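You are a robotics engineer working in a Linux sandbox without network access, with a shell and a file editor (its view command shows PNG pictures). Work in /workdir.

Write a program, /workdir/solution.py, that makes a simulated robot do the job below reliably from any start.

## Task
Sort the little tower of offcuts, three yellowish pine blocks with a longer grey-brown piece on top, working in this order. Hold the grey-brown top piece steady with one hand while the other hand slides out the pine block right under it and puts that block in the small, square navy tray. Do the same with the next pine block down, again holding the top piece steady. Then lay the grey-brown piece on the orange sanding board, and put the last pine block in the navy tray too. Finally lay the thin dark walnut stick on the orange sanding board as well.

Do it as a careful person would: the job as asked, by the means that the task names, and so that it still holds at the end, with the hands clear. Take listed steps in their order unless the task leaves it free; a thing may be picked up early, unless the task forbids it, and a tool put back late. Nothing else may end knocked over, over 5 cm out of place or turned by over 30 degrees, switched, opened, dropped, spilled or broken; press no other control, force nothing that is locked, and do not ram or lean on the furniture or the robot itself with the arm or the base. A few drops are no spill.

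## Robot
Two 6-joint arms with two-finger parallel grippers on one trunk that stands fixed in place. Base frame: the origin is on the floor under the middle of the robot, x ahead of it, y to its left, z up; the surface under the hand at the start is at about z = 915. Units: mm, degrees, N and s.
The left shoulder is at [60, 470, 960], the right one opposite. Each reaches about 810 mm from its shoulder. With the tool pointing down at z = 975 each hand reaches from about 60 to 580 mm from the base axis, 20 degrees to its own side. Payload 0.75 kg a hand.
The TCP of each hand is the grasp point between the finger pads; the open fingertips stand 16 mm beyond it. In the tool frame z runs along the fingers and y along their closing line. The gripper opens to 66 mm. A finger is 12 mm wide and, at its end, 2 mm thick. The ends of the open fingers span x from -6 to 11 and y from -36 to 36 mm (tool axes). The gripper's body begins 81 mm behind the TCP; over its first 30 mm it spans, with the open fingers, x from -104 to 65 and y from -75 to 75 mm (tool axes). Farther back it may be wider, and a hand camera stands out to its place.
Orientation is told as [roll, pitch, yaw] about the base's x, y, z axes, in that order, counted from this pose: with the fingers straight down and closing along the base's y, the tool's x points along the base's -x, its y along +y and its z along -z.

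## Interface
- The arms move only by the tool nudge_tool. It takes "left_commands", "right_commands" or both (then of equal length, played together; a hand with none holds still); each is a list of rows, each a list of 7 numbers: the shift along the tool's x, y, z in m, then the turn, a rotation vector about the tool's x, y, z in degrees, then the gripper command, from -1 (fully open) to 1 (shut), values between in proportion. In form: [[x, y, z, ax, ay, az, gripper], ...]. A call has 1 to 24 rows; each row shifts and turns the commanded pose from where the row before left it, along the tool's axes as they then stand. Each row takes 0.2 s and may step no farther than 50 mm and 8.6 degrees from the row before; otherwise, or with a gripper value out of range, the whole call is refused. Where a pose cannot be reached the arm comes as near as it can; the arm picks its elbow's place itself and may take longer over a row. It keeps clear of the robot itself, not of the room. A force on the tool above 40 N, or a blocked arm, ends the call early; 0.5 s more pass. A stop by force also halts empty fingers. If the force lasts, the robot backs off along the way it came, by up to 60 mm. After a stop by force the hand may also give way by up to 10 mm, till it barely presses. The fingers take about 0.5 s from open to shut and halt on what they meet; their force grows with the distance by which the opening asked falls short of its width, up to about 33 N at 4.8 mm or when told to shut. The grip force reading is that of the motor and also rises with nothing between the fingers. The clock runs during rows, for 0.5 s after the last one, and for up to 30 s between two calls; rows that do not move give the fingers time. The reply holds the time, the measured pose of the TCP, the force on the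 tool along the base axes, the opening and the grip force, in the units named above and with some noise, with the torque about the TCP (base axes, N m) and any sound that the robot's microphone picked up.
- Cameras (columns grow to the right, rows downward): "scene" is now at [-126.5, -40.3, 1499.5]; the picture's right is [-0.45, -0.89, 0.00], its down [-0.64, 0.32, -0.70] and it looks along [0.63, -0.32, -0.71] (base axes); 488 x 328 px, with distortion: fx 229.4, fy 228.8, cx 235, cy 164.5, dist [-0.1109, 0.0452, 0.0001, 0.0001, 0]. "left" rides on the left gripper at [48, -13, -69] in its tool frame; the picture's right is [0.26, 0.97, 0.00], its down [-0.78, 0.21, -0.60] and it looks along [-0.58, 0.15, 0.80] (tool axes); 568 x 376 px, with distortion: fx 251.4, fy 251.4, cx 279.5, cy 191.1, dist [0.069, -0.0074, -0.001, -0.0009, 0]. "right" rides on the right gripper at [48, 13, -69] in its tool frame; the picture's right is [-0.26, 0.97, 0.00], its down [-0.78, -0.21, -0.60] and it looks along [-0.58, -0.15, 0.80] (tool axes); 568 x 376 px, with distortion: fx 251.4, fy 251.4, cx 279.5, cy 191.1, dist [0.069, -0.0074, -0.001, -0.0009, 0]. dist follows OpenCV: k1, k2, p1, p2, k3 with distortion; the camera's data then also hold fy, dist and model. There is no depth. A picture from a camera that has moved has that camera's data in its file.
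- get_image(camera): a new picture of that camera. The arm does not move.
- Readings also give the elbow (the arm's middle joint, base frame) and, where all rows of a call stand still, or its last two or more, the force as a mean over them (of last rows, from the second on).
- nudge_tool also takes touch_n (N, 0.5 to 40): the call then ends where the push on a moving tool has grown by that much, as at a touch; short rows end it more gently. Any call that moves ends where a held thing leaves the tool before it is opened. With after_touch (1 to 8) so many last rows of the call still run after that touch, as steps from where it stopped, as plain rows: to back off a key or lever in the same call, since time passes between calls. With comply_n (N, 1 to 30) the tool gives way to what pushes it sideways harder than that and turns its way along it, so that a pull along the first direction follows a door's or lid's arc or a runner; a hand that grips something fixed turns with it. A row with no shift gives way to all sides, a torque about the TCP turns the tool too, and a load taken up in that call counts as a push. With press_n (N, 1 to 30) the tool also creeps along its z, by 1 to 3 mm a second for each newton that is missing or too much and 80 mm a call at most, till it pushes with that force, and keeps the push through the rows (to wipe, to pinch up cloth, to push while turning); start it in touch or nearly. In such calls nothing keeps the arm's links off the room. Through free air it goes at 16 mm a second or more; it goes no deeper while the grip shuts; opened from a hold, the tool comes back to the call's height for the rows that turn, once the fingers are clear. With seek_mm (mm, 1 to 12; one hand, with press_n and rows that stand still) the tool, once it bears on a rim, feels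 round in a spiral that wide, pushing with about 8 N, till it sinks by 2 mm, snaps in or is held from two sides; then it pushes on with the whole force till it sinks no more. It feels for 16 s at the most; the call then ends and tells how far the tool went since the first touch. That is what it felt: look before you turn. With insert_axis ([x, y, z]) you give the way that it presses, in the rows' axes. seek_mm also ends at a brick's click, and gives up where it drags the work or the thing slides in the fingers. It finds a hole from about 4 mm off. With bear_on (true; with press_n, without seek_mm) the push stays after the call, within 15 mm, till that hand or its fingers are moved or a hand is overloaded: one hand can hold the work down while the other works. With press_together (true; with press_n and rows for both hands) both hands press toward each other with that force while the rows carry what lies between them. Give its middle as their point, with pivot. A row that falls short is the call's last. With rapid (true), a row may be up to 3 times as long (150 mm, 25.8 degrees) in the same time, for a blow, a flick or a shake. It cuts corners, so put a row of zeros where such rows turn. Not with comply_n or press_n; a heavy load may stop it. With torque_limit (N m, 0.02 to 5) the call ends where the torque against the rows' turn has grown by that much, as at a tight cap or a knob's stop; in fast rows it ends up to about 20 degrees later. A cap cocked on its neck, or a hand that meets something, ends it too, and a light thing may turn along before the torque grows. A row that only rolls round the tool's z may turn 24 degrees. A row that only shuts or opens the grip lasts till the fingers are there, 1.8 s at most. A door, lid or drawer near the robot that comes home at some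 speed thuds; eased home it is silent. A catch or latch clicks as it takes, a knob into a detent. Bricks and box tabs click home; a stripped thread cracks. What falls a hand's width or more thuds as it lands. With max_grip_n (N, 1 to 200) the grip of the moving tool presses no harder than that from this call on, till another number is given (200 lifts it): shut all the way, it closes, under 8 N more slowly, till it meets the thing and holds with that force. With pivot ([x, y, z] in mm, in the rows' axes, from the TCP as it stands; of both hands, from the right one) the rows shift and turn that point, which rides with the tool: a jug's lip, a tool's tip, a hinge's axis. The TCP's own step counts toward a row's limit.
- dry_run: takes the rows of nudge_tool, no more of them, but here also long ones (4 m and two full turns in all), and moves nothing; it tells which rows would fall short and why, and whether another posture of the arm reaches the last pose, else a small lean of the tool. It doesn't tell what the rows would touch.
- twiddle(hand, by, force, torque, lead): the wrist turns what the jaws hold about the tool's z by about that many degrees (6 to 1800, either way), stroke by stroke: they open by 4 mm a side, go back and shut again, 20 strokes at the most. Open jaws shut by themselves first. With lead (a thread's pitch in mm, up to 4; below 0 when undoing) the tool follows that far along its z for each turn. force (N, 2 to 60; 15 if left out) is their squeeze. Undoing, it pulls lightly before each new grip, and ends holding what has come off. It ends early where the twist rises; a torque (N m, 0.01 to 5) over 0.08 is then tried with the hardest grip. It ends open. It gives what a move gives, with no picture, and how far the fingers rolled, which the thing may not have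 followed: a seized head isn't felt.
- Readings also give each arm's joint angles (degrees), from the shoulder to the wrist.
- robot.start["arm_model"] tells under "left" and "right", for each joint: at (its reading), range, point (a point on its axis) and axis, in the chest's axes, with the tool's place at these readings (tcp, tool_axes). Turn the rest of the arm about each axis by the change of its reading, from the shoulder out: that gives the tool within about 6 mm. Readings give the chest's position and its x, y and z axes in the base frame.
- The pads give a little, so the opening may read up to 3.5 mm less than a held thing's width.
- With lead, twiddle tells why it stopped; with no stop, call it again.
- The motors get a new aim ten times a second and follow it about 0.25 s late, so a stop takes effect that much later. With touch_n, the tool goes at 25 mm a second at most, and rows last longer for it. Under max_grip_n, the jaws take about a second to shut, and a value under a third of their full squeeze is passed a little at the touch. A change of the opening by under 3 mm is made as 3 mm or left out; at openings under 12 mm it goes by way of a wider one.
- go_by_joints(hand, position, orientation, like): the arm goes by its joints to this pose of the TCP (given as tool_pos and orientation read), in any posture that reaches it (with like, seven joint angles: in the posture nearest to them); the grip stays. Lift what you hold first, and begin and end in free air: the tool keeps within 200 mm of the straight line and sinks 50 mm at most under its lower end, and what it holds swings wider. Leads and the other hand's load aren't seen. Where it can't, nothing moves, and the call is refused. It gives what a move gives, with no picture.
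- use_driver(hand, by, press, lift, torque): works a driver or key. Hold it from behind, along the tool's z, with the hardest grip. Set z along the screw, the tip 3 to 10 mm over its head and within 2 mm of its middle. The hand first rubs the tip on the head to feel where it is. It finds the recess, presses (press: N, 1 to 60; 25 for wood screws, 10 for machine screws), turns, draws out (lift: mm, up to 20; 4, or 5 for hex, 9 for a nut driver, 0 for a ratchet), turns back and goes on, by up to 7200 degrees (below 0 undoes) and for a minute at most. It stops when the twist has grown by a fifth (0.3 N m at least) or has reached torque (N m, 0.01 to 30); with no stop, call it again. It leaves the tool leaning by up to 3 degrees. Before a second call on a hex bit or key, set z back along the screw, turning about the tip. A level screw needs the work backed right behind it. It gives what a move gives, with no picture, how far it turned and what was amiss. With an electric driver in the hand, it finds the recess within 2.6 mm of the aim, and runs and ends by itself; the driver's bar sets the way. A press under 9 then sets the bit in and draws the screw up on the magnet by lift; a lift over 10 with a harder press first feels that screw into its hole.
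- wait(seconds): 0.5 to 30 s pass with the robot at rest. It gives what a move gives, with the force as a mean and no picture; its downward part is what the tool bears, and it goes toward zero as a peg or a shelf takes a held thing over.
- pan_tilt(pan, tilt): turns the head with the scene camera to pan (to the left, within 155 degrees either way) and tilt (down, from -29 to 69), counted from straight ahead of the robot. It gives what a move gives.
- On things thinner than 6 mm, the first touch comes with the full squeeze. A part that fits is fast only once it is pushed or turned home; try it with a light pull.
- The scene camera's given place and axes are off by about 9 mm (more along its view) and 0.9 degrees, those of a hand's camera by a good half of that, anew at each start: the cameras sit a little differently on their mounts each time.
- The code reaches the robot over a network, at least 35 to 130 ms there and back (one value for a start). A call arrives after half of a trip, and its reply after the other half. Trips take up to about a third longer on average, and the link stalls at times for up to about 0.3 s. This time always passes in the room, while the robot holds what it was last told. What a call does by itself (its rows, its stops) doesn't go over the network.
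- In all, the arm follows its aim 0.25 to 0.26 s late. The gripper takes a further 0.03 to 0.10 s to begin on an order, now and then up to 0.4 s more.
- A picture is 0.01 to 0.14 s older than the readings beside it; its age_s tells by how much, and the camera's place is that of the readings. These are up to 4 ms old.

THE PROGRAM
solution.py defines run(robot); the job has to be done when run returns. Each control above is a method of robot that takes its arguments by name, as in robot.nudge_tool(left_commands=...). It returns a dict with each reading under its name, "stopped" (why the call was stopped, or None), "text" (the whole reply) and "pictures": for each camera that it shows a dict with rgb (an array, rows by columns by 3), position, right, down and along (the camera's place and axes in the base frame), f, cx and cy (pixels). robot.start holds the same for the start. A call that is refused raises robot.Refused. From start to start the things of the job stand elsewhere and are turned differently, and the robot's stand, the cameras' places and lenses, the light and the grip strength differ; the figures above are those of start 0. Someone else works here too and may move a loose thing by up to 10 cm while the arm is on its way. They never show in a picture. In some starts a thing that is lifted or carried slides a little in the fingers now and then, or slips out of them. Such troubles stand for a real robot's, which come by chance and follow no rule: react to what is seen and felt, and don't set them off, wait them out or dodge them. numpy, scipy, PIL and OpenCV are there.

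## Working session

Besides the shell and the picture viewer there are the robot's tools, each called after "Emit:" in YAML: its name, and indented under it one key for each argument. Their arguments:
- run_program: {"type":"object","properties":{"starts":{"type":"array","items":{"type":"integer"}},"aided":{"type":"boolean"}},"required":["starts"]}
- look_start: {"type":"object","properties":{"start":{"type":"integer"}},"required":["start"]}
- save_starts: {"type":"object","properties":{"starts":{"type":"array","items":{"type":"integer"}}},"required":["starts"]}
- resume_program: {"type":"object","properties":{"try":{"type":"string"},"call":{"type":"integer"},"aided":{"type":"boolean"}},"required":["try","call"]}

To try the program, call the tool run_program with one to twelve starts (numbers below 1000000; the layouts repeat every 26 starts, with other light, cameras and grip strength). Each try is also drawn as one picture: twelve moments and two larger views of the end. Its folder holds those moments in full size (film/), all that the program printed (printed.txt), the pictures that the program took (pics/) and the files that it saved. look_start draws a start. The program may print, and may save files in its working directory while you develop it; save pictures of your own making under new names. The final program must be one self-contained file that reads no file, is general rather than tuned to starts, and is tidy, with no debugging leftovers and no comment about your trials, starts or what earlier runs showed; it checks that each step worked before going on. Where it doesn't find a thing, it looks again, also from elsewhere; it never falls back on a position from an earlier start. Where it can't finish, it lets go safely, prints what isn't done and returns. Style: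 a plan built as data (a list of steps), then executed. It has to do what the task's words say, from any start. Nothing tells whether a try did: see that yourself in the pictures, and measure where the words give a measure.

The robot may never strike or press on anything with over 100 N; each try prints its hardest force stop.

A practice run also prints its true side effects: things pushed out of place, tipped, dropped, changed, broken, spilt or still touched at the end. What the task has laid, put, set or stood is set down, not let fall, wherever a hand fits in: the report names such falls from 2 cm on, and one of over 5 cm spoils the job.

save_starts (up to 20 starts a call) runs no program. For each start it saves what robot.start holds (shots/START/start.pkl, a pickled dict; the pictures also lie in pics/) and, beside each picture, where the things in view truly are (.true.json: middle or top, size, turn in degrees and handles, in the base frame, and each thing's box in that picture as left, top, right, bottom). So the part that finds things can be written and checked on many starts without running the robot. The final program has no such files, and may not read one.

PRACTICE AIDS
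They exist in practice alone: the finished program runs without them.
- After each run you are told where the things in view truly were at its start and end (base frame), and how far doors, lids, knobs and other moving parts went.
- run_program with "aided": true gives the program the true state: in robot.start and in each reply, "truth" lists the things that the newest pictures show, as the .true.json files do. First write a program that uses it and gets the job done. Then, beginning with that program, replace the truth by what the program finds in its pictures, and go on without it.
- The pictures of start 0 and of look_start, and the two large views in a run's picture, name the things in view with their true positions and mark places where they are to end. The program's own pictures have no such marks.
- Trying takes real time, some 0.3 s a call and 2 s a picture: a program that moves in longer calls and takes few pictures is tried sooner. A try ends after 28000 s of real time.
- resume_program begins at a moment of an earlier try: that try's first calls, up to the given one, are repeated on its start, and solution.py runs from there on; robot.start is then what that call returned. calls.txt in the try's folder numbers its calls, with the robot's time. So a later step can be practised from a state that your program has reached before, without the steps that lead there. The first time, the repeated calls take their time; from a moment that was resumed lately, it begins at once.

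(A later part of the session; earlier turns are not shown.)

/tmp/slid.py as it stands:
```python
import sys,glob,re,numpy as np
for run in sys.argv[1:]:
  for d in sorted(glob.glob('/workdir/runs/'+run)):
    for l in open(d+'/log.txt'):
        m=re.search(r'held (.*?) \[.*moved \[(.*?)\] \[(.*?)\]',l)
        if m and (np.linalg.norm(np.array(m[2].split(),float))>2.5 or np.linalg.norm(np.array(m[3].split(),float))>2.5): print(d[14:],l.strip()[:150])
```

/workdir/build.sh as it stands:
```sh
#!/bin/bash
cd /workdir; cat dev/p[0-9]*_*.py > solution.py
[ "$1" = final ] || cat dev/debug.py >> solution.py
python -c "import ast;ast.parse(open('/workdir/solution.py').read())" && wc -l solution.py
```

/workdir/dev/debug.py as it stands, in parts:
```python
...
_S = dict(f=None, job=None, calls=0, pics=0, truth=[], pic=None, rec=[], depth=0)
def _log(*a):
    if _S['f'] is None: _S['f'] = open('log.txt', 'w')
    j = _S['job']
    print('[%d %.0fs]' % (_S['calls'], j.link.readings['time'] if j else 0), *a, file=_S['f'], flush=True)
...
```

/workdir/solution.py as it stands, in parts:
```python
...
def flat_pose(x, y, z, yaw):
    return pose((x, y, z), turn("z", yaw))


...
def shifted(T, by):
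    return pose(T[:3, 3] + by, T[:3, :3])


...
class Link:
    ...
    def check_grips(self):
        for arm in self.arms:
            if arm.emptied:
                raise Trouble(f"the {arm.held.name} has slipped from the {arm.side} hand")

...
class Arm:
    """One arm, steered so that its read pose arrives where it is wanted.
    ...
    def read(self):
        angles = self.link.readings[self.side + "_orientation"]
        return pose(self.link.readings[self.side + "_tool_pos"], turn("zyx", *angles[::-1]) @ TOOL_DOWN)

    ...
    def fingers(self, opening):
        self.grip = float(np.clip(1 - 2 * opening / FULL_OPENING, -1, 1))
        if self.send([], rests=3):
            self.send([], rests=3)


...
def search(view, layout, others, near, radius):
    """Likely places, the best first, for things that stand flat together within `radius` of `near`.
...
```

View /workdir/v/s.png

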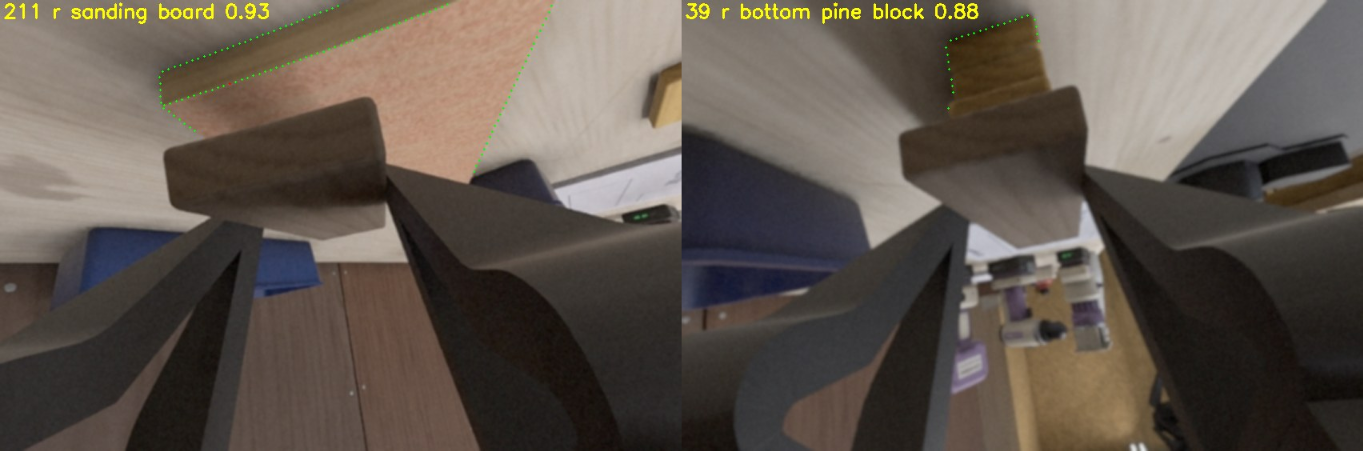

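```bash
cd /workdir; ./build.sh
```

```text
2006 solution.py
```

Emit:
run_program:
  starts: [200,201,202,203,205,206,207,208]

```text
start 200: the program ran to its end; ended at 515 s after 326 calls; force stops 0; side effects: none; picture: runs/016_start200/film.png
truly, at the start (base frame, mm): grey offcut middle [420.0, 100.0, 966.0], turned -90.0 degrees; pine offcut middle [420.0, 100.0, 951.0], turned -90.0 degrees; small navy tray top [614.0, 143.0, 918.0], turned 71.0 degrees; pine offcut middle [420.0, 100.0, 934.0], turned -90.0 degrees; orange sanding board middle [587.0, -123.0, 924.0], turned -170.0 degrees; pine offcut middle [420.0, 100.0, 921.0], turned -90.0 degrees; short walnut trim middle [376.0, -157.0, 920.0], turned 131.0 degrees; small navy tray middle [614.0, 143.0, 942.0], turned 71.0 degrees; thin side template middle [460.0, 442.0, 919.0], turned -94.0 degrees
truly, at the end (base frame, mm): grey offcut middle [574.0, -121.0, 939.0], turned -102.0 degrees; pine offcut middle [616.0, 140.0, 928.0], turned -18.0 degrees; small navy tray top [615.0, 142.0, 918.0], turned 72.0 degrees; pine offcut middle [617.0, 140.0, 944.0], turned -30.0 degrees; orange sanding board middle [587.0, -123.0, 924.0], turned -170.0 degrees; pine offcut middle [615.0, 140.0, 958.0], turned -30.0 degrees; short walnut trim middle [630.0, -148.0, 938.0], turned -102.0 degrees; thin side template middle [460.0, 442.0, 919.0], turned -94.0 degrees
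truly, parts that move: nailer safety nose slides from 0 (shut) to 6 (open) mm: -0 at the start, -0 to -0 on the way, -0 at the end; drill chuck turns from 0 (shut) to 360 (open) degrees: 0 at the start, 0 to 0 on the way, 0 at the end; pack two release button slides from 0 (shut) to 4 (open) mm: -0 at the start, -0 to -0 on the way, -0 at the end; pack three release button slides from 0 (shut) to 4 (open) mm: -0 at the start, -0 to -0 on the way, -0 at the end; nailer trigger slides from 0 (shut) to 7 (open) mm: -0 at the start, -0 to -0 on the way, -0 at the end
The job is done.

start 201: the program ran to its end; ended at 474 s after 308 calls; force stops 0; side effects: none; picture: runs/016_start201/film.png
truly, at the start (base frame, mm): grey offcut middle [370.0, 50.0, 966.0], turned -90.0 degrees; pine offcut middle [370.0, 50.0, 951.0], turned -90.0 degrees; small navy tray top [545.0, 120.0, 918.0], turned 2.0 degrees; pine offcut middle [370.0, 50.0, 934.0], turned -90.0 degrees; orange sanding board middle [631.0, -90.0, 924.0], turned 121.0 degrees; pine offcut middle [370.0, 50.0, 921.0], turned -90.0 degrees; short walnut trim middle [275.0, -187.0, 920.0], turned -72.0 degrees; small navy tray middle [545.0, 120.0, 942.0], turned 2.0 degrees; thin side template middle [410.0, 392.0, 919.0], turned -94.0 degrees
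truly, at the end (base frame, mm): grey offcut middle [616.0, -65.0, 939.0], turned -147.0 degrees; pine offcut middle [547.0, 120.0, 928.0], turned -41.0 degrees; small navy tray top [545.0, 120.0, 918.0], turned 2.0 degrees; pine offcut middle [547.0, 114.0, 944.0], turned -35.0 degrees; orange sanding board middle [631.0, -90.0, 924.0], turned 121.0 degrees; pine offcut middle [545.0, 115.0, 958.0], turned -35.0 degrees; short walnut trim middle [637.0, -120.0, 938.0], turned 34.0 degrees; thin side template middle [410.0, 392.0, 919.0], turned -94.0 degrees; cordless drill middle [501.0, 684.0, 1048.0], turned 28.0 degrees; pack two release button middle [463.0, 664.0, 948.0], slid to -0.0 (shut 0.0, open 4.0)
truly, parts that move: pack two release button slides from 0 (shut) to 4 (open) mm: -0 at the start, -0 to -0 on the way, -0 at the end; nailer safety nose slides from 0 (shut) to 6 (open) mm: -0 at the start, -0 to -0 on the way, -0 at the end; pack three release button slides from 0 (shut) to 4 (open) mm: -0 at the start, -0 to -0 on the way, -0 at the end; drill chuck turns from 0 (shut) to 360 (open) degrees: 0 at the start, 0 to 0 on the way, 0 at the end; drill trigger slides from 0 (shut) to 8 (open) mm: -0 at the start, -0 to -0 on the way, -0 at the end; nailer trigger slides from 0 (shut) to 7 (open) mm: -0 at the start, -0 to -0 on the way, -0 at the end
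The job is done.

start 202: the program ran to its end; ended at 544 s after 345 calls; force stops 0; side effects: none; picture: runs/016_start202/film.png
truly, at the start (base frame, mm): grey offcut middle [370.0, 50.0, 966.0], turned -90.0 degrees; pine offcut middle [370.0, 50.0, 951.0], turned -90.0 degrees; pine offcut middle [370.0, 50.0, 934.0], turned -90.0 degrees; orange sanding board middle [535.0, -155.0, 924.0], turned 141.0 degrees; pine offcut middle [370.0, 50.0, 921.0], turned -90.0 degrees; short walnut trim middle [287.0, -200.0, 920.0], turned 90.0 degrees; small navy tray middle [619.0, 84.0, 942.0], turned -101.0 degrees; thin side template middle [410.0, 392.0, 919.0], turned -94.0 degrees; timber block middle [690.0, -400.0, 1065.0], turned -90.0 degrees
truly, at the end (base frame, mm): grey offcut middle [513.0, -136.0, 939.0], turned -132.0 degrees; pine offcut middle [621.0, 83.0, 928.0], turned -11.0 degrees; pine offcut middle [621.0, 84.0, 944.0], turned -35.0 degrees; orange sanding board middle [535.0, -155.0, 924.0], turned 141.0 degrees; pine offcut middle [623.0, 84.0, 958.0], turned -35.0 degrees; short walnut trim middle [561.0, -190.0, 938.0], turned 35.0 degrees; thin side template middle [410.0, 392.0, 919.0], turned -94.0 degrees
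truly, parts that move: nailer safety nose slides from 0 (shut) to 6 (open) mm: -0 at the start, -0 to -0 on the way, -0 at the end; drill chuck turns from 0 (shut) to 360 (open) degrees: 0 at the start, 0 to 0 on the way, 0 at the end; drill trigger slides from 0 (shut) to 8 (open) mm: -0 at the start, -0 to -0 on the way, -0 at the end; pack two release button slides from 0 (shut) to 4 (open) mm: -0 at the start, -0 to -0 on the way, -0 at the end; pack three release button slides from 0 (shut) to 4 (open) mm: -0 at the start, -0 to -0 on the way, -0 at the end; nailer trigger slides from 0 (shut) to 7 (open) mm: -0 at the start, -0 to -0 on the way, -0 at the end
The job is done.

start 203: the program ran to its end; ended at 484 s after 288 calls; force stops 0; side effects: none; picture: runs/016_start203/film.png
truly, at the start (base frame, mm): grey offcut middle [370.0, -50.0, 966.0], turned -90.0 degrees; pine offcut middle [370.0, -50.0, 951.0], turned -90.0 degrees; pine offcut middle [370.0, -50.0, 934.0], turned -90.0 degrees; orange sanding board middle [576.0, -206.0, 924.0], turned -170.0 degrees; pine offcut middle [370.0, -50.0, 921.0], turned -90.0 degrees; short walnut trim middle [334.0, -384.0, 920.0], turned -168.0 degrees; drill chuck middle [422.0, 542.0, 1100.0], turned to 0.0 degrees (shut 0.0, open 360.0); trim router middle [350.0, 676.0, 1071.0], turned -78.0 degrees; router switch middle [297.0, 682.0, 1023.0], slid to 0.0 (shut 0.0, open 12.0); cordless drill middle [501.0, 584.0, 1048.0], turned 28.0 degrees; pack two release button middle [463.0, 564.0, 948.0], slid to -0.0 (shut 0.0, open 4.0); battery pack middle [350.0, 676.0, 940.0], turned -78.0 degrees; thin side template middle [410.0, 292.0, 919.0], turned -94.0 degrees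; battery pack middle [510.0, 589.0, 940.0], turned 28.0 degrees; brad nailer middle [659.0, 489.0, 1072.0], turned 115.0 degrees; nailer trigger middle [660.0, 488.0, 1081.0], slid to -0.0 (shut 0.0, open 7.0)
truly, at the end (base frame, mm): grey offcut middle [547.0, -206.0, 939.0], turned -93.0 degrees; pine offcut middle [593.0, 29.0, 928.0], turned -16.0 degrees; pine offcut middle [594.0, 27.0, 944.0], turned -21.0 degrees; orange sanding board middle [576.0, -206.0, 924.0], turned -170.0 degrees; pine offcut middle [592.0, 27.0, 958.0], turned -40.0 degrees; short walnut trim middle [613.0, -233.0, 938.0], turned -108.0 degrees; drill chuck middle [422.0, 542.0, 1100.0], turned to 0.0 degrees (shut 0.0, open 360.0); router switch middle [297.0, 682.0, 1023.0], slid to 0.0 (shut 0.0, open 12.0); trim router middle [350.0, 676.0, 1071.0], turned -78.0 degrees; thin side template middle [410.0, 292.0, 919.0], turned -94.0 degrees; cordless drill middle [501.0, 584.0, 1048.0], turned 28.0 degrees; pack two release button middle [463.0, 564.0, 948.0], slid to -0.0 (shut 0.0, open 4.0); battery pack middle [350.0, 676.0, 940.0], turned -78.0 degrees; battery pack middle [510.0, 589.0, 940.0], turned 28.0 degrees; brad nailer middle [659.0, 489.0, 1072.0], turned 115.0 degrees
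truly, parts that move: drill chuck turns from 0 (shut) to 360 (open) degrees: 0 at the start, 0 to 0 on the way, 0 at the end; router switch slides from 0 (shut) to 12 (open) mm: 0 at the start, 0 to 0 on the way, 0 at the end; pack two release button slides from 0 (shut) to 4 (open) mm: -0 at the start, -0 to -0 on the way, -0 at the end; nailer trigger slides from 0 (shut) to 7 (open) mm: -0 at the start, -0 to -0 on the way, -0 at the end; drill trigger slides from 0 (shut) to 8 (open) mm: -0 at the start, -0 to -0 on the way, -0 at the end; nailer safety nose slides from 0 (shut) to 6 (open) mm: -0 at the start, -0 to -0 on the way, -0 at the end; pack three release button slides from 0 (shut) to 4 (open) mm: -0 at the start, -0 to -0 on the way, -0 at the end
The job is done.

start 205: the program ran to its end; ended at 540 s after 305 calls; force stops 1, the hardest at 40 N; side effects: none; picture: runs/016_start205/film.png
truly, at the start (base frame, mm): grey offcut middle [370.0, -50.0, 966.0], turned -90.0 degrees; pine offcut middle [370.0, -50.0, 951.0], turned -90.0 degrees; small navy tray top [599.0, 23.0, 918.0], turned 175.0 degrees; pine offcut middle [370.0, -50.0, 934.0], turned -90.0 degrees; orange sanding board middle [629.0, -188.0, 924.0], turned -106.0 degrees; pine offcut middle [370.0, -50.0, 921.0], turned -90.0 degrees; short walnut trim middle [299.0, -194.0, 920.0], turned 144.0 degrees; drill chuck middle [422.0, 542.0, 1100.0], turned to 0.0 degrees (shut 0.0, open 360.0); drill trigger middle [483.0, 574.0, 1055.0], slid to -0.0 (shut 0.0, open 8.0); trim router middle [350.0, 676.0, 1071.0], turned -78.0 degrees; router switch middle [297.0, 682.0, 1023.0], slid to 0.0 (shut 0.0, open 12.0); cordless drill middle [501.0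, 584.0, 1048.0], turned 28.0 degrees; pack two release button middle [463.0, 564.0, 948.0], slid to -0.0 (shut 0.0, open 4.0); battery pack middle [350.0, 676.0, 940.0], turned -78.0 degrees; thin side template middle [410.0, 292.0, 919.0], turned -94.0 degrees; battery pack middle [510.0, 589.0, 940.0], turned 28.0 degrees
truly, at the end (base frame, mm): grey offcut middle [631.0, -159.0, 939.0], turned 176.0 degrees; pine offcut middle [597.0, 19.0, 928.0], turned -37.0 degrees; pine offcut middle [596.0, 20.0, 944.0], turned -34.0 degrees; orange sanding board middle [629.0, -188.0, 924.0], turned -106.0 degrees; pine offcut middle [596.0, 21.0, 958.0], turned -40.0 degrees; short walnut trim middle [630.0, -228.0, 938.0], turned 176.0 degrees; drill chuck middle [422.0, 542.0, 1100.0], turned to 0.0 degrees (shut 0.0, open 360.0); thin side template middle [410.0, 292.0, 919.0], turned -94.0 degrees; cordless drill middle [501.0, 584.0, 1048.0], turned 28.0 degrees; pack two release button middle [463.0, 564.0, 948.0], slid to -0.0 (shut 0.0, open 4.0); battery pack middle [350.0, 676.0, 940.0], turned -78.0 degrees; battery pack middle [510.0, 589.0, 940.0], turned 28.0 degrees; brad nailer middle [659.0, 490.0, 1072.0], turned 115.0 degrees; nailer trigger middle [660.0, 488.0, 1081.0], slid to -0.0 (shut 0.0, open 7.0)
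truly, parts that move: drill chuck turns from 0 (shut) to 360 (open) degrees: 0 at the start, 0 to 0 on the way, 0 at the end; drill trigger slides from 0 (shut) to 8 (open) mm: -0 at the start, -0 to -0 on the way, -0 at the end; router switch slides from 0 (shut) to 12 (open) mm: 0 at the start, 0 to 0 on the way, 0 at the end; pack two release button slides from 0 (shut) to 4 (open) mm: -0 at the start, -0 to -0 on the way, -0 at the end; nailer safety nose slides from 0 (shut) to 6 (open) mm: -0 at the start, -0 to -0 on the way, -0 at the end; pack three release button slides from 0 (shut) to 4 (open) mm: -0 at the start, -0 to -0 on the way, -0 at the end; nailer trigger slides from 0 (shut) to 7 (open) mm: -0 at the start, -0 to -0 on the way, -0 at the end
The job is done.

start 206: the program ran to its end; ended at 504 s after 305 calls; force stops 0; side effects: none; picture: runs/016_start206/film.png
truly, at the start (base frame, mm): grey offcut middle [370.0, -50.0, 966.0], turned -90.0 degrees; pine offcut middle [370.0, -50.0, 951.0], turned -90.0 degrees; small navy tray top [595.0, 31.0, 918.0], turned -164.0 degrees; pine offcut middle [370.0, -50.0, 934.0], turned -90.0 degrees; orange sanding board middle [580.0, -217.0, 924.0], turned 66.0 degrees; pine offcut middle [370.0, -50.0, 921.0], turned -90.0 degrees; short walnut trim middle [361.0, -243.0, 920.0], turned -55.0 degrees; drill chuck middle [422.0, 542.0, 1100.0], turned to 0.0 degrees (shut 0.0, open 360.0); router bit middle [349.0, 682.0, 1152.0], turned to 0.0 degrees (shut 0.0, open 360.0); drill trigger middle [483.0, 574.0, 1055.0], slid to -0.0 (shut 0.0, open 8.0); trim router middle [350.0, 676.0, 1071.0], turned -78.0 degrees; router switch middle [297.0, 682.0, 1023.0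], slid to 0.0 (shut 0.0, open 12.0); cordless drill middle [501.0, 584.0, 1048.0], turned 28.0 degrees; pack two release button middle [463.0, 564.0, 948.0], slid to -0.0 (shut 0.0, open 4.0); battery pack middle [350.0, 676.0, 940.0], turned -78.0 degrees; thin side template middle [410.0, 292.0, 919.0], turned -94.0 degrees
truly, at the end (base frame, mm): grey offcut middle [590.0, -189.0, 939.0], turned 161.0 degrees; pine offcut middle [596.0, 30.0, 928.0], turned -45.0 degrees; small navy tray top [596.0, 30.0, 918.0], turned -164.0 degrees; pine offcut middle [599.0, 28.0, 944.0], turned -52.0 degrees; orange sanding board middle [580.0, -217.0, 924.0], turned 66.0 degrees; pine offcut middle [599.0, 29.0, 958.0], turned -51.0 degrees; short walnut trim middle [568.0, -257.0, 938.0], turned -19.0 degrees; drill chuck middle [422.0, 542.0, 1100.0], turned to 0.0 degrees (shut 0.0, open 360.0); thin side template middle [410.0, 292.0, 919.0], turned -94.0 degrees; cordless drill middle [501.0, 584.0, 1048.0], turned 28.0 degrees; pack two release button middle [463.0, 564.0, 948.0], slid to -0.0 (shut 0.0, open 4.0); battery pack middle [350.0, 676.0, 940.0], turned -78.0 degrees; battery pack middle [510.0, 589.0, 940.0], turned 28.0 degrees; brad nailer middle [659.0, 490.0, 1072.0], turned 115.0 degrees
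truly, parts that move: drill chuck turns from 0 (shut) to 360 (open) degrees: 0 at the start, 0 to 0 on the way, 0 at the end; router bit turns from 0 (shut) to 360 (open) degrees: 0 at the start, 0 to 0 on the way, 0 at the end; drill trigger slides from 0 (shut) to 8 (open) mm: -0 at the start, -0 to -0 on the way, -0 at the end; router switch slides from 0 (shut) to 12 (open) mm: 0 at the start, 0 to 0 on the way, 0 at the end; pack two release button slides from 0 (shut) to 4 (open) mm: -0 at the start, -0 to -0 on the way, -0 at the end; nailer safety nose slides from 0 (shut) to 6 (open) mm: -0 at the start, -0 to -0 on the way, -0 at the end; pack three release button slides from 0 (shut) to 4 (open) mm: -0 at the start, -0 to -0 on the way, -0 at the end; nailer trigger slides from 0 (shut) to 7 (open) mm: -0 at the start, -0 to -0 on the way, -0 at the end
The job is done.

start 207: the program ran to its end; ended at 542 s after 318 calls; force stops 0; side effects: none; picture: runs/016_start207/film.png
truly, at the start (base frame, mm): grey offcut middle [370.0, 0.0, 966.0], turned -90.0 degrees; pine offcut middle [370.0, 0.0, 951.0], turned -90.0 degrees; pine offcut middle [370.0, 0.0, 934.0], turned -90.0 degrees; orange sanding board middle [578.0, -229.0, 924.0], turned -140.0 degrees; pine offcut middle [370.0, 0.0, 921.0], turned -90.0 degrees; short walnut trim middle [321.0, -240.0, 920.0], turned 165.0 degrees; drill chuck middle [422.0, 592.0, 1100.0], turned to 0.0 degrees (shut 0.0, open 360.0); cordless drill middle [501.0, 634.0, 1048.0], turned 28.0 degrees; trim router middle [350.0, 726.0, 1071.0], turned -78.0 degrees; router switch middle [297.0, 732.0, 1023.0], slid to 0.0 (shut 0.0, open 12.0); thin side template middle [410.0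, 342.0, 919.0], turned -94.0 degrees; pack two release button middle [463.0, 614.0, 948.0], slid to -0.0 (shut 0.0, open 4.0); battery pack middle [350.0, 726.0, 940.0], turned -78.0 degrees; battery pack middle [510.0, 639.0, 940.0], turned 28.0 degrees; brad nailer middle [659.0, 539.0, 1072.0], turned 115.0 degrees; nailer trigger middle [660.0, 538.0, 1081.0], slid to -0.0 (shut 0.0, open 7.0)
truly, at the end (base frame, mm): grey offcut middle [585.0, -214.0, 939.0], turned 160.0 degrees; pine offcut middle [620.0, 12.0, 944.0], turned -40.0 degrees; orange sanding board middle [578.0, -229.0, 924.0], turned -140.0 degrees; pine offcut middle [613.0, 18.0, 958.0], turned -33.0 degrees; short walnut trim middle [579.0, -273.0, 938.0], turned 161.0 degrees; thin side template middle [410.0, 342.0, 919.0], turned -94.0 degrees; cordless drill middle [501.0, 634.0, 1048.0], turned 28.0 degrees; pack two release button middle [463.0, 614.0, 948.0], slid to -0.0 (shut 0.0, open 4.0); battery pack middle [350.0, 726.0, 940.0], turned -78.0 degrees; battery pack middle [510.0, 639.0, 940.0], turned 28.0 degrees
truly, parts that move: drill chuck turns from 0 (shut) to 360 (open) degrees: 0 at the start, 0 to 0 on the way, 0 at the end; router switch slides from 0 (shut) to 12 (open) mm: 0 at the start, 0 to 0 on the way, 0 at the end; pack two release button slides from 0 (shut) to 4 (open) mm: -0 at the start, -0 to -0 on the way, -0 at the end; nailer trigger slides from 0 (shut) to 7 (open) mm: -0 at the start, -0 to -0 on the way, -0 at the end; nailer safety nose slides from 0 (shut) to 6 (open) mm: -0 at the start, -0 to -0 on the way, -0 at the end; drill trigger slides from 0 (shut) to 8 (open) mm: -0 at the start, -0 to -0 on the way, -0 at the end; pack three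 release button slides from 0 (shut) to 4 (open) mm: -0 at the start, -0 to -0 on the way, -0 at the end
The job is done.

start 208: the program ran to its end; ended at 461 s after 292 calls; force stops 0; side effects: none; picture: runs/016_start208/film.png
truly, at the start (base frame, mm): grey offcut middle [370.0, -50.0, 966.0], turned -90.0 degrees; pine offcut middle [370.0, -50.0, 951.0], turned -90.0 degrees; pine offcut middle [370.0, -50.0, 934.0], turned -90.0 degrees; orange sanding board middle [550.0, -256.0, 924.0], turned -119.0 degrees; pine offcut middle [370.0, -50.0, 921.0], turned -90.0 degrees; short walnut trim middle [282.0, -185.0, 920.0], turned 79.0 degrees; drill chuck middle [422.0, 542.0, 1100.0], turned to 0.0 degrees (shut 0.0, open 360.0); drill trigger middle [483.0, 574.0, 1055.0], slid to -0.0 (shut 0.0, open 8.0); trim router middle [350.0, 676.0, 1071.0], turned -78.0 degrees; router switch middle [297.0, 682.0, 1023.0], slid to 0.0 (shut 0.0, open 12.0); cordless drill middle [501.0, 584.0, 1048.0], turned 28.0 degrees; pack two release button middle [463.0, 564.0, 948.0], slid to -0.0 (shut 0.0, open 4.0); battery pack middle [350.0, 676.0, 940.0], turned -78.0 degrees; thin side template middle [410.0, 292.0, 919.0], turned -94.0 degrees; battery pack middle [510.0, 589.0, 940.0], turned 28.0 degrees; brad nailer middle [659.0, 489.0, 1072.0], turned 115.0 degrees
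truly, at the end (base frame, mm): grey offcut middle [561.0, -229.0, 939.0], turned 159.0 degrees; pine offcut middle [543.0, 31.0, 928.0], turned -78.0 degrees; small navy tray top [544.0, 28.0, 918.0], turned 101.0 degrees; pine offcut middle [550.0, 31.0, 944.0], turned -42.0 degrees; orange sanding board middle [550.0, -256.0, 924.0], turned -119.0 degrees; pine offcut middle [550.0, 30.0, 958.0], turned -54.0 degrees; short walnut trim middle [535.0, -293.0, 938.0], turned -21.0 degrees; thin side template middle [410.0, 292.0, 919.0], turned -94.0 degrees; trim router middle [350.0, 676.0, 1071.0], turned -78.0 degrees; cordless drill middle [501.0, 584.0, 1048.0], turned 28.0 degrees; pack two release button middle [463.0, 564.0, 948.0], slid to -0.0 (shut 0.0, open 4.0); battery pack middle [350.0, 676.0, 940.0], turned -78.0 degrees; battery pack middle [510.0, 589.0, 940.0], turned 28.0 degrees; brad nailer middle [659.0, 489.0, 1072.0], turned 115.0 degrees; nailer trigger middle [660.0, 488.0, 1081.0], slid to -0.0 (shut 0.0, open 7.0)
truly, parts that move: drill chuck turns from 0 (shut) to 360 (open) degrees: 0 at the start, 0 to 0 on the way, 0 at the end; drill trigger slides from 0 (shut) to 8 (open) mm: -0 at the start, -0 to -0 on the way, -0 at the end; router switch slides from 0 (shut) to 12 (open) mm: 0 at the start, 0 to 0 on the way, 0 at the end; pack two release button slides from 0 (shut) to 4 (open) mm: -0 at the start, -0 to -0 on the way, -0 at the end; nailer safety nose slides from 0 (shut) to 6 (open) mm: -0 at the start, -0 to -0 on the way, -0 at the end; pack three release button slides from 0 (shut) to 4 (open) mm: -0 at the start, -0 to -0 on the way, -0 at the end; nailer trigger slides from 0 (shut) to 7 (open) mm: -0 at the start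, -0 to -0 on the way, -0 at the end
The job is done.
```

```bash
cd /workdir; ls runs | tail -9; wc -l solution.py dev/p*_*.py | tail -12; cat > /tmp/near.py <<'E'
import sys,glob,re,numpy as np
for run in sys.argv[1:]:
  for d in sorted(glob.glob('/workdir/runs/'+run)):
    T=open(d+'/log.txt').read().splitlines(); o=[]
    q=[(float(m[1]),l.split()[0][1:]) for l in T for m in [re.search(r' look .* q(\S+) s',l)] if m]
    o.append('lowq '+' '.join('%.2f@%s'%x for x in sorted(q)[:3]))
    o.append('td '+' '.join('%.0f'%float(m[1].split()[2]) for l in T for m in [re.search(r'touch_down.*\[(.*?)\] beyond',l)] if m))
    o.append('off %.1f'%max(np.linalg.norm(np.array(m[1].split(),float)) for l in T for m in [re.search(r'close_in.*off \[(.*?)\]',l)] if m))
    o+= [w+str(n) for w in ('FAILED','TROUBLE','STOP','SOUND') for n in [sum(w in l for l in T)] if n]
    print(d[14:],' | '.join(o))
E
python /tmp/near.py '015_*' '016_*'; python /tmp/slid.py '016_*'; grep -h SOUND runs/01[56]_*/log.txt | cut -c1-140 | head
```

```text
015_start126
016_start200
016_start201
016_start202
016_start203
016_start205
016_start206
016_start207
016_start208
  2006 solution.py
   101 dev/p1_geom.py
   220 dev/p2_arm.py
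   159 dev/p3_shapes.py
   345 dev/p4_view.py
   193 dev/p5_hand.py
   234 dev/p6_world.py
   136 dev/p7_plan.py
   231 dev/p8_job.py
   248 dev/p9_steps.py
  3873 total
015_start107 lowq 0.68@74 0.80@70 0.81@94 | td 2 14 2 -1 0 -1 1 | off 1.3
015_start108 lowq 0.78@44 0.79@305 0.81@16 | td 0 1 1 -1 0 -1 1 | off 1.4
015_start110 lowq 0.70@43 0.72@149 0.78@48 | td 0 -1 1 -1 0 -2 -0 | off 1.4
015_start113 lowq 0.80@23 0.81@33 0.83@147 | td 1 9 1 -1 -0 6 2 | off 1.2 | TROUBLE1 | STOP10
015_start119 lowq 0.72@149 0.76@154 0.76@240 | td 1 13 1 -1 -0 -3 -1 | off 1.2 | STOP2
015_start126 lowq 0.75@80 0.80@20 0.83@214 | td 1 -1 2 -0 0 0 0 | off 1.5 | TROUBLE1 | STOP3
016_start200 lowq 0.66@284 0.70@288 0.71@291 | td 0 0 0 -1 -0 -2 5 | off 1.5
016_start201 lowq 0.64@100 0.77@68 0.78@139 | td -1 -0 0 -1 0 -2 1 | off 1.4
016_start202 lowq 0.77@165 0.77@180 0.81@29 | td 0 0 1 -0 0 -0 3 | off 1.2
016_start203 lowq 0.73@264 0.81@199 0.82@129 | td 2 -0 1 0 0 -1 -0 | off 1.3
016_start205 lowq 0.74@135 0.77@141 0.80@281 | td 1 13 2 -1 -0 1 0 | off 1.0 | STOP1
016_start206 lowq 0.75@279 0.77@275 0.81@271 | td 0 13 1 1 -1 -1 -0 | off 1.3
016_start207 lowq 0.82@23 0.82@46 0.83@133 | td 1 14 1 4 -0 -2 1 | off 1.2
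016_start208 lowq 0.77@22 0.80@167 0.81@31 | td 1 -0 1 2 0 0 0 | off 1.5
016_start200 [201 297s]    held middle pine block ['0.86'] moved [-0.  -0.2 -3.1] [-0.4 -1.9 -0.8] w 28.7
016_start200 [222 335s]    held grey-brown piece ['0.79', '0.79', '0.40'] moved [-0.5 -0.  -2. ] [ 0.2 -4.4  0.2] w 38.9
016_start200 [258 392s]    held bottom pine block ['0.83', '0.84', '0.84'] moved [-1.7 -0.1 -5. ] [-0.3 -2.5 -0.6] w 28.7
016_start205 [210 378s]    held grey-brown piece ['0.85'] moved [ 0.1 -0.   0.8] [-0.3 -2.8  0.2] w 39.0
016_start206 [207 348s]    held grey-brown piece ['0.87'] moved [ 0.3 -0.   1.8] [-0.2 -3.   0. ] w 38.9
```

```bash
cd /workdir; python - <<'E'
import pickle
L=pickle.load(open('/workdir/dev/layouts.pkl','rb'))
tab={k:[round(float(x)) for x in l['stick'][:2,3]] for k,l in L.items()}
open('/workdir/dev/faults.py','w').write('''
# ---- fault injection, development only
_STICKS = %r
exec(compile(FAULT_TABLE, 'faults', 'exec'))
_S['ctx'] = []
def _ctx(name):
    old = getattr(Job, name)
    def new(self, *a, **k):
        _S['ctx'].append(name + ':' + ':'.join(getattr(x, 'name', getattr(x, 'side', ''))[:3] for x in a))
        try: return old(self, *a, **k)
        finally: _S['ctx'].pop()
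    setattr(Job, name, new)
for _n in ('steady', 'nip', 'slide_out', 'put', 'pick', 'lay', 'close_in'): _ctx(_n)
def _due(kind):
    for f in _S['faults']:
        if f[0] == kind and f[3] > 0 and all(c in _S['ctx'] for c in f[2].split()):
            th = getattr(_S['job'], f[1])
            if kind == 'slip' and not th.holder: continue
            f[3] -= 1
            if f[3] == 0: return f, th
    return None, None
_fo = Arm.follow
def _fo2(self, path, *a, **k):
    f, th = _due('move')
    if f:
        _log('#### FAKE MOVE', f); th.rest = shifted(th.rest @ flat_pose(0, 0, 0, f[6]), (f[4], f[5], 0))
    f, th = _due('slip')
    if f:
        _fo(self, path[:max(1, len(path) // 2)], *a, **k); h = th.holder
        _log('#### FAKE SLIP', f, th.place); h.fingers(th.size[1] + 12); h.fingers(0); self.link.check_grips()
    return _fo(self, path, *a, **k)
Arm.follow = _fo2
_main0 = run
def run(robot):
    p = [t['centre'] for t in robot.start.get('truth', []) if t['name'] == 'short walnut trim']
    k = min(_STICKS, key=lambda k: np.hypot(*np.subtract(_STICKS[k], p[0][:2]))) if p else None
    _S['faults'] = [list(f) for f in FAULTS.get(k, [])]
    _main0(robot)
''' % tab)
E
cat > dev/fault_table.txt <<'E'
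FAULTS = {
 0: [('slip','top','lay:lef:nav',1), ('move','stick','pick:rig:wal:san',1,70,-60,30)],
 1: [('slip','grey','nip:top close_in:lef:top::::',2), ('move','board','lay:rig:san',1,-60,70,20)],
 2: [('move','tray','lay:lef:nav',1,20,95,25), ('slip','grey','put:gre:san',2)],
 7: [('move','bottom','pick:lef:bot:nav',1,60,70,25), ('slip','stick','put:wal:san',2)],
 13: [('move','bottom','pick:rig:gre:san',1,-50,80,10), ('slip','middle','slide_out:mid',2)],
 17: [('slip','bottom','lay:lef:nav',4), ('slip','stick','lay:rig:san',4)],
 19: [('slip','top','nip:top',2), ('slip','grey','put:top:nav lay:lef:nav',1)],
 18: [('slip','middle','lay:lef:nav',2), ('slip','stick','lay:rig:san',1)],
}
E
cat > build.sh <<'E'
#!/bin/bash
cd /workdir; cat dev/p[0-9]*_*.py > solution.py
[ "$1" = final ] || cat dev/debug.py >> solution.py
if [ "$1" = faults ]; then (echo "FAULT_TABLE = '''"; cat dev/fault_table.txt; echo "'''"; cat dev/faults.py) >> solution.py; fi
python -c "import ast;ast.parse(open('/workdir/solution.py').read())" && wc -l solution.py
E
sed -i "s/        _S\['ctx'\].append(name + .*/        _S['ctx'].append(':'.join([name] + [getattr(x, 'name', getattr(x, 'side', ''))[:3] for x in a if hasattr(x, 'name') or hasattr(x, 'side')]))/" dev/faults.py; sed -i "s/close_in:lef:top::::/close_in:lef:top/" dev/fault_table.txt; ./build.sh faults; python -c "exec(open('/workdir/solution.py').read()); print(len(FAULTS))"
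```

```text
2056 solution.py
8
```

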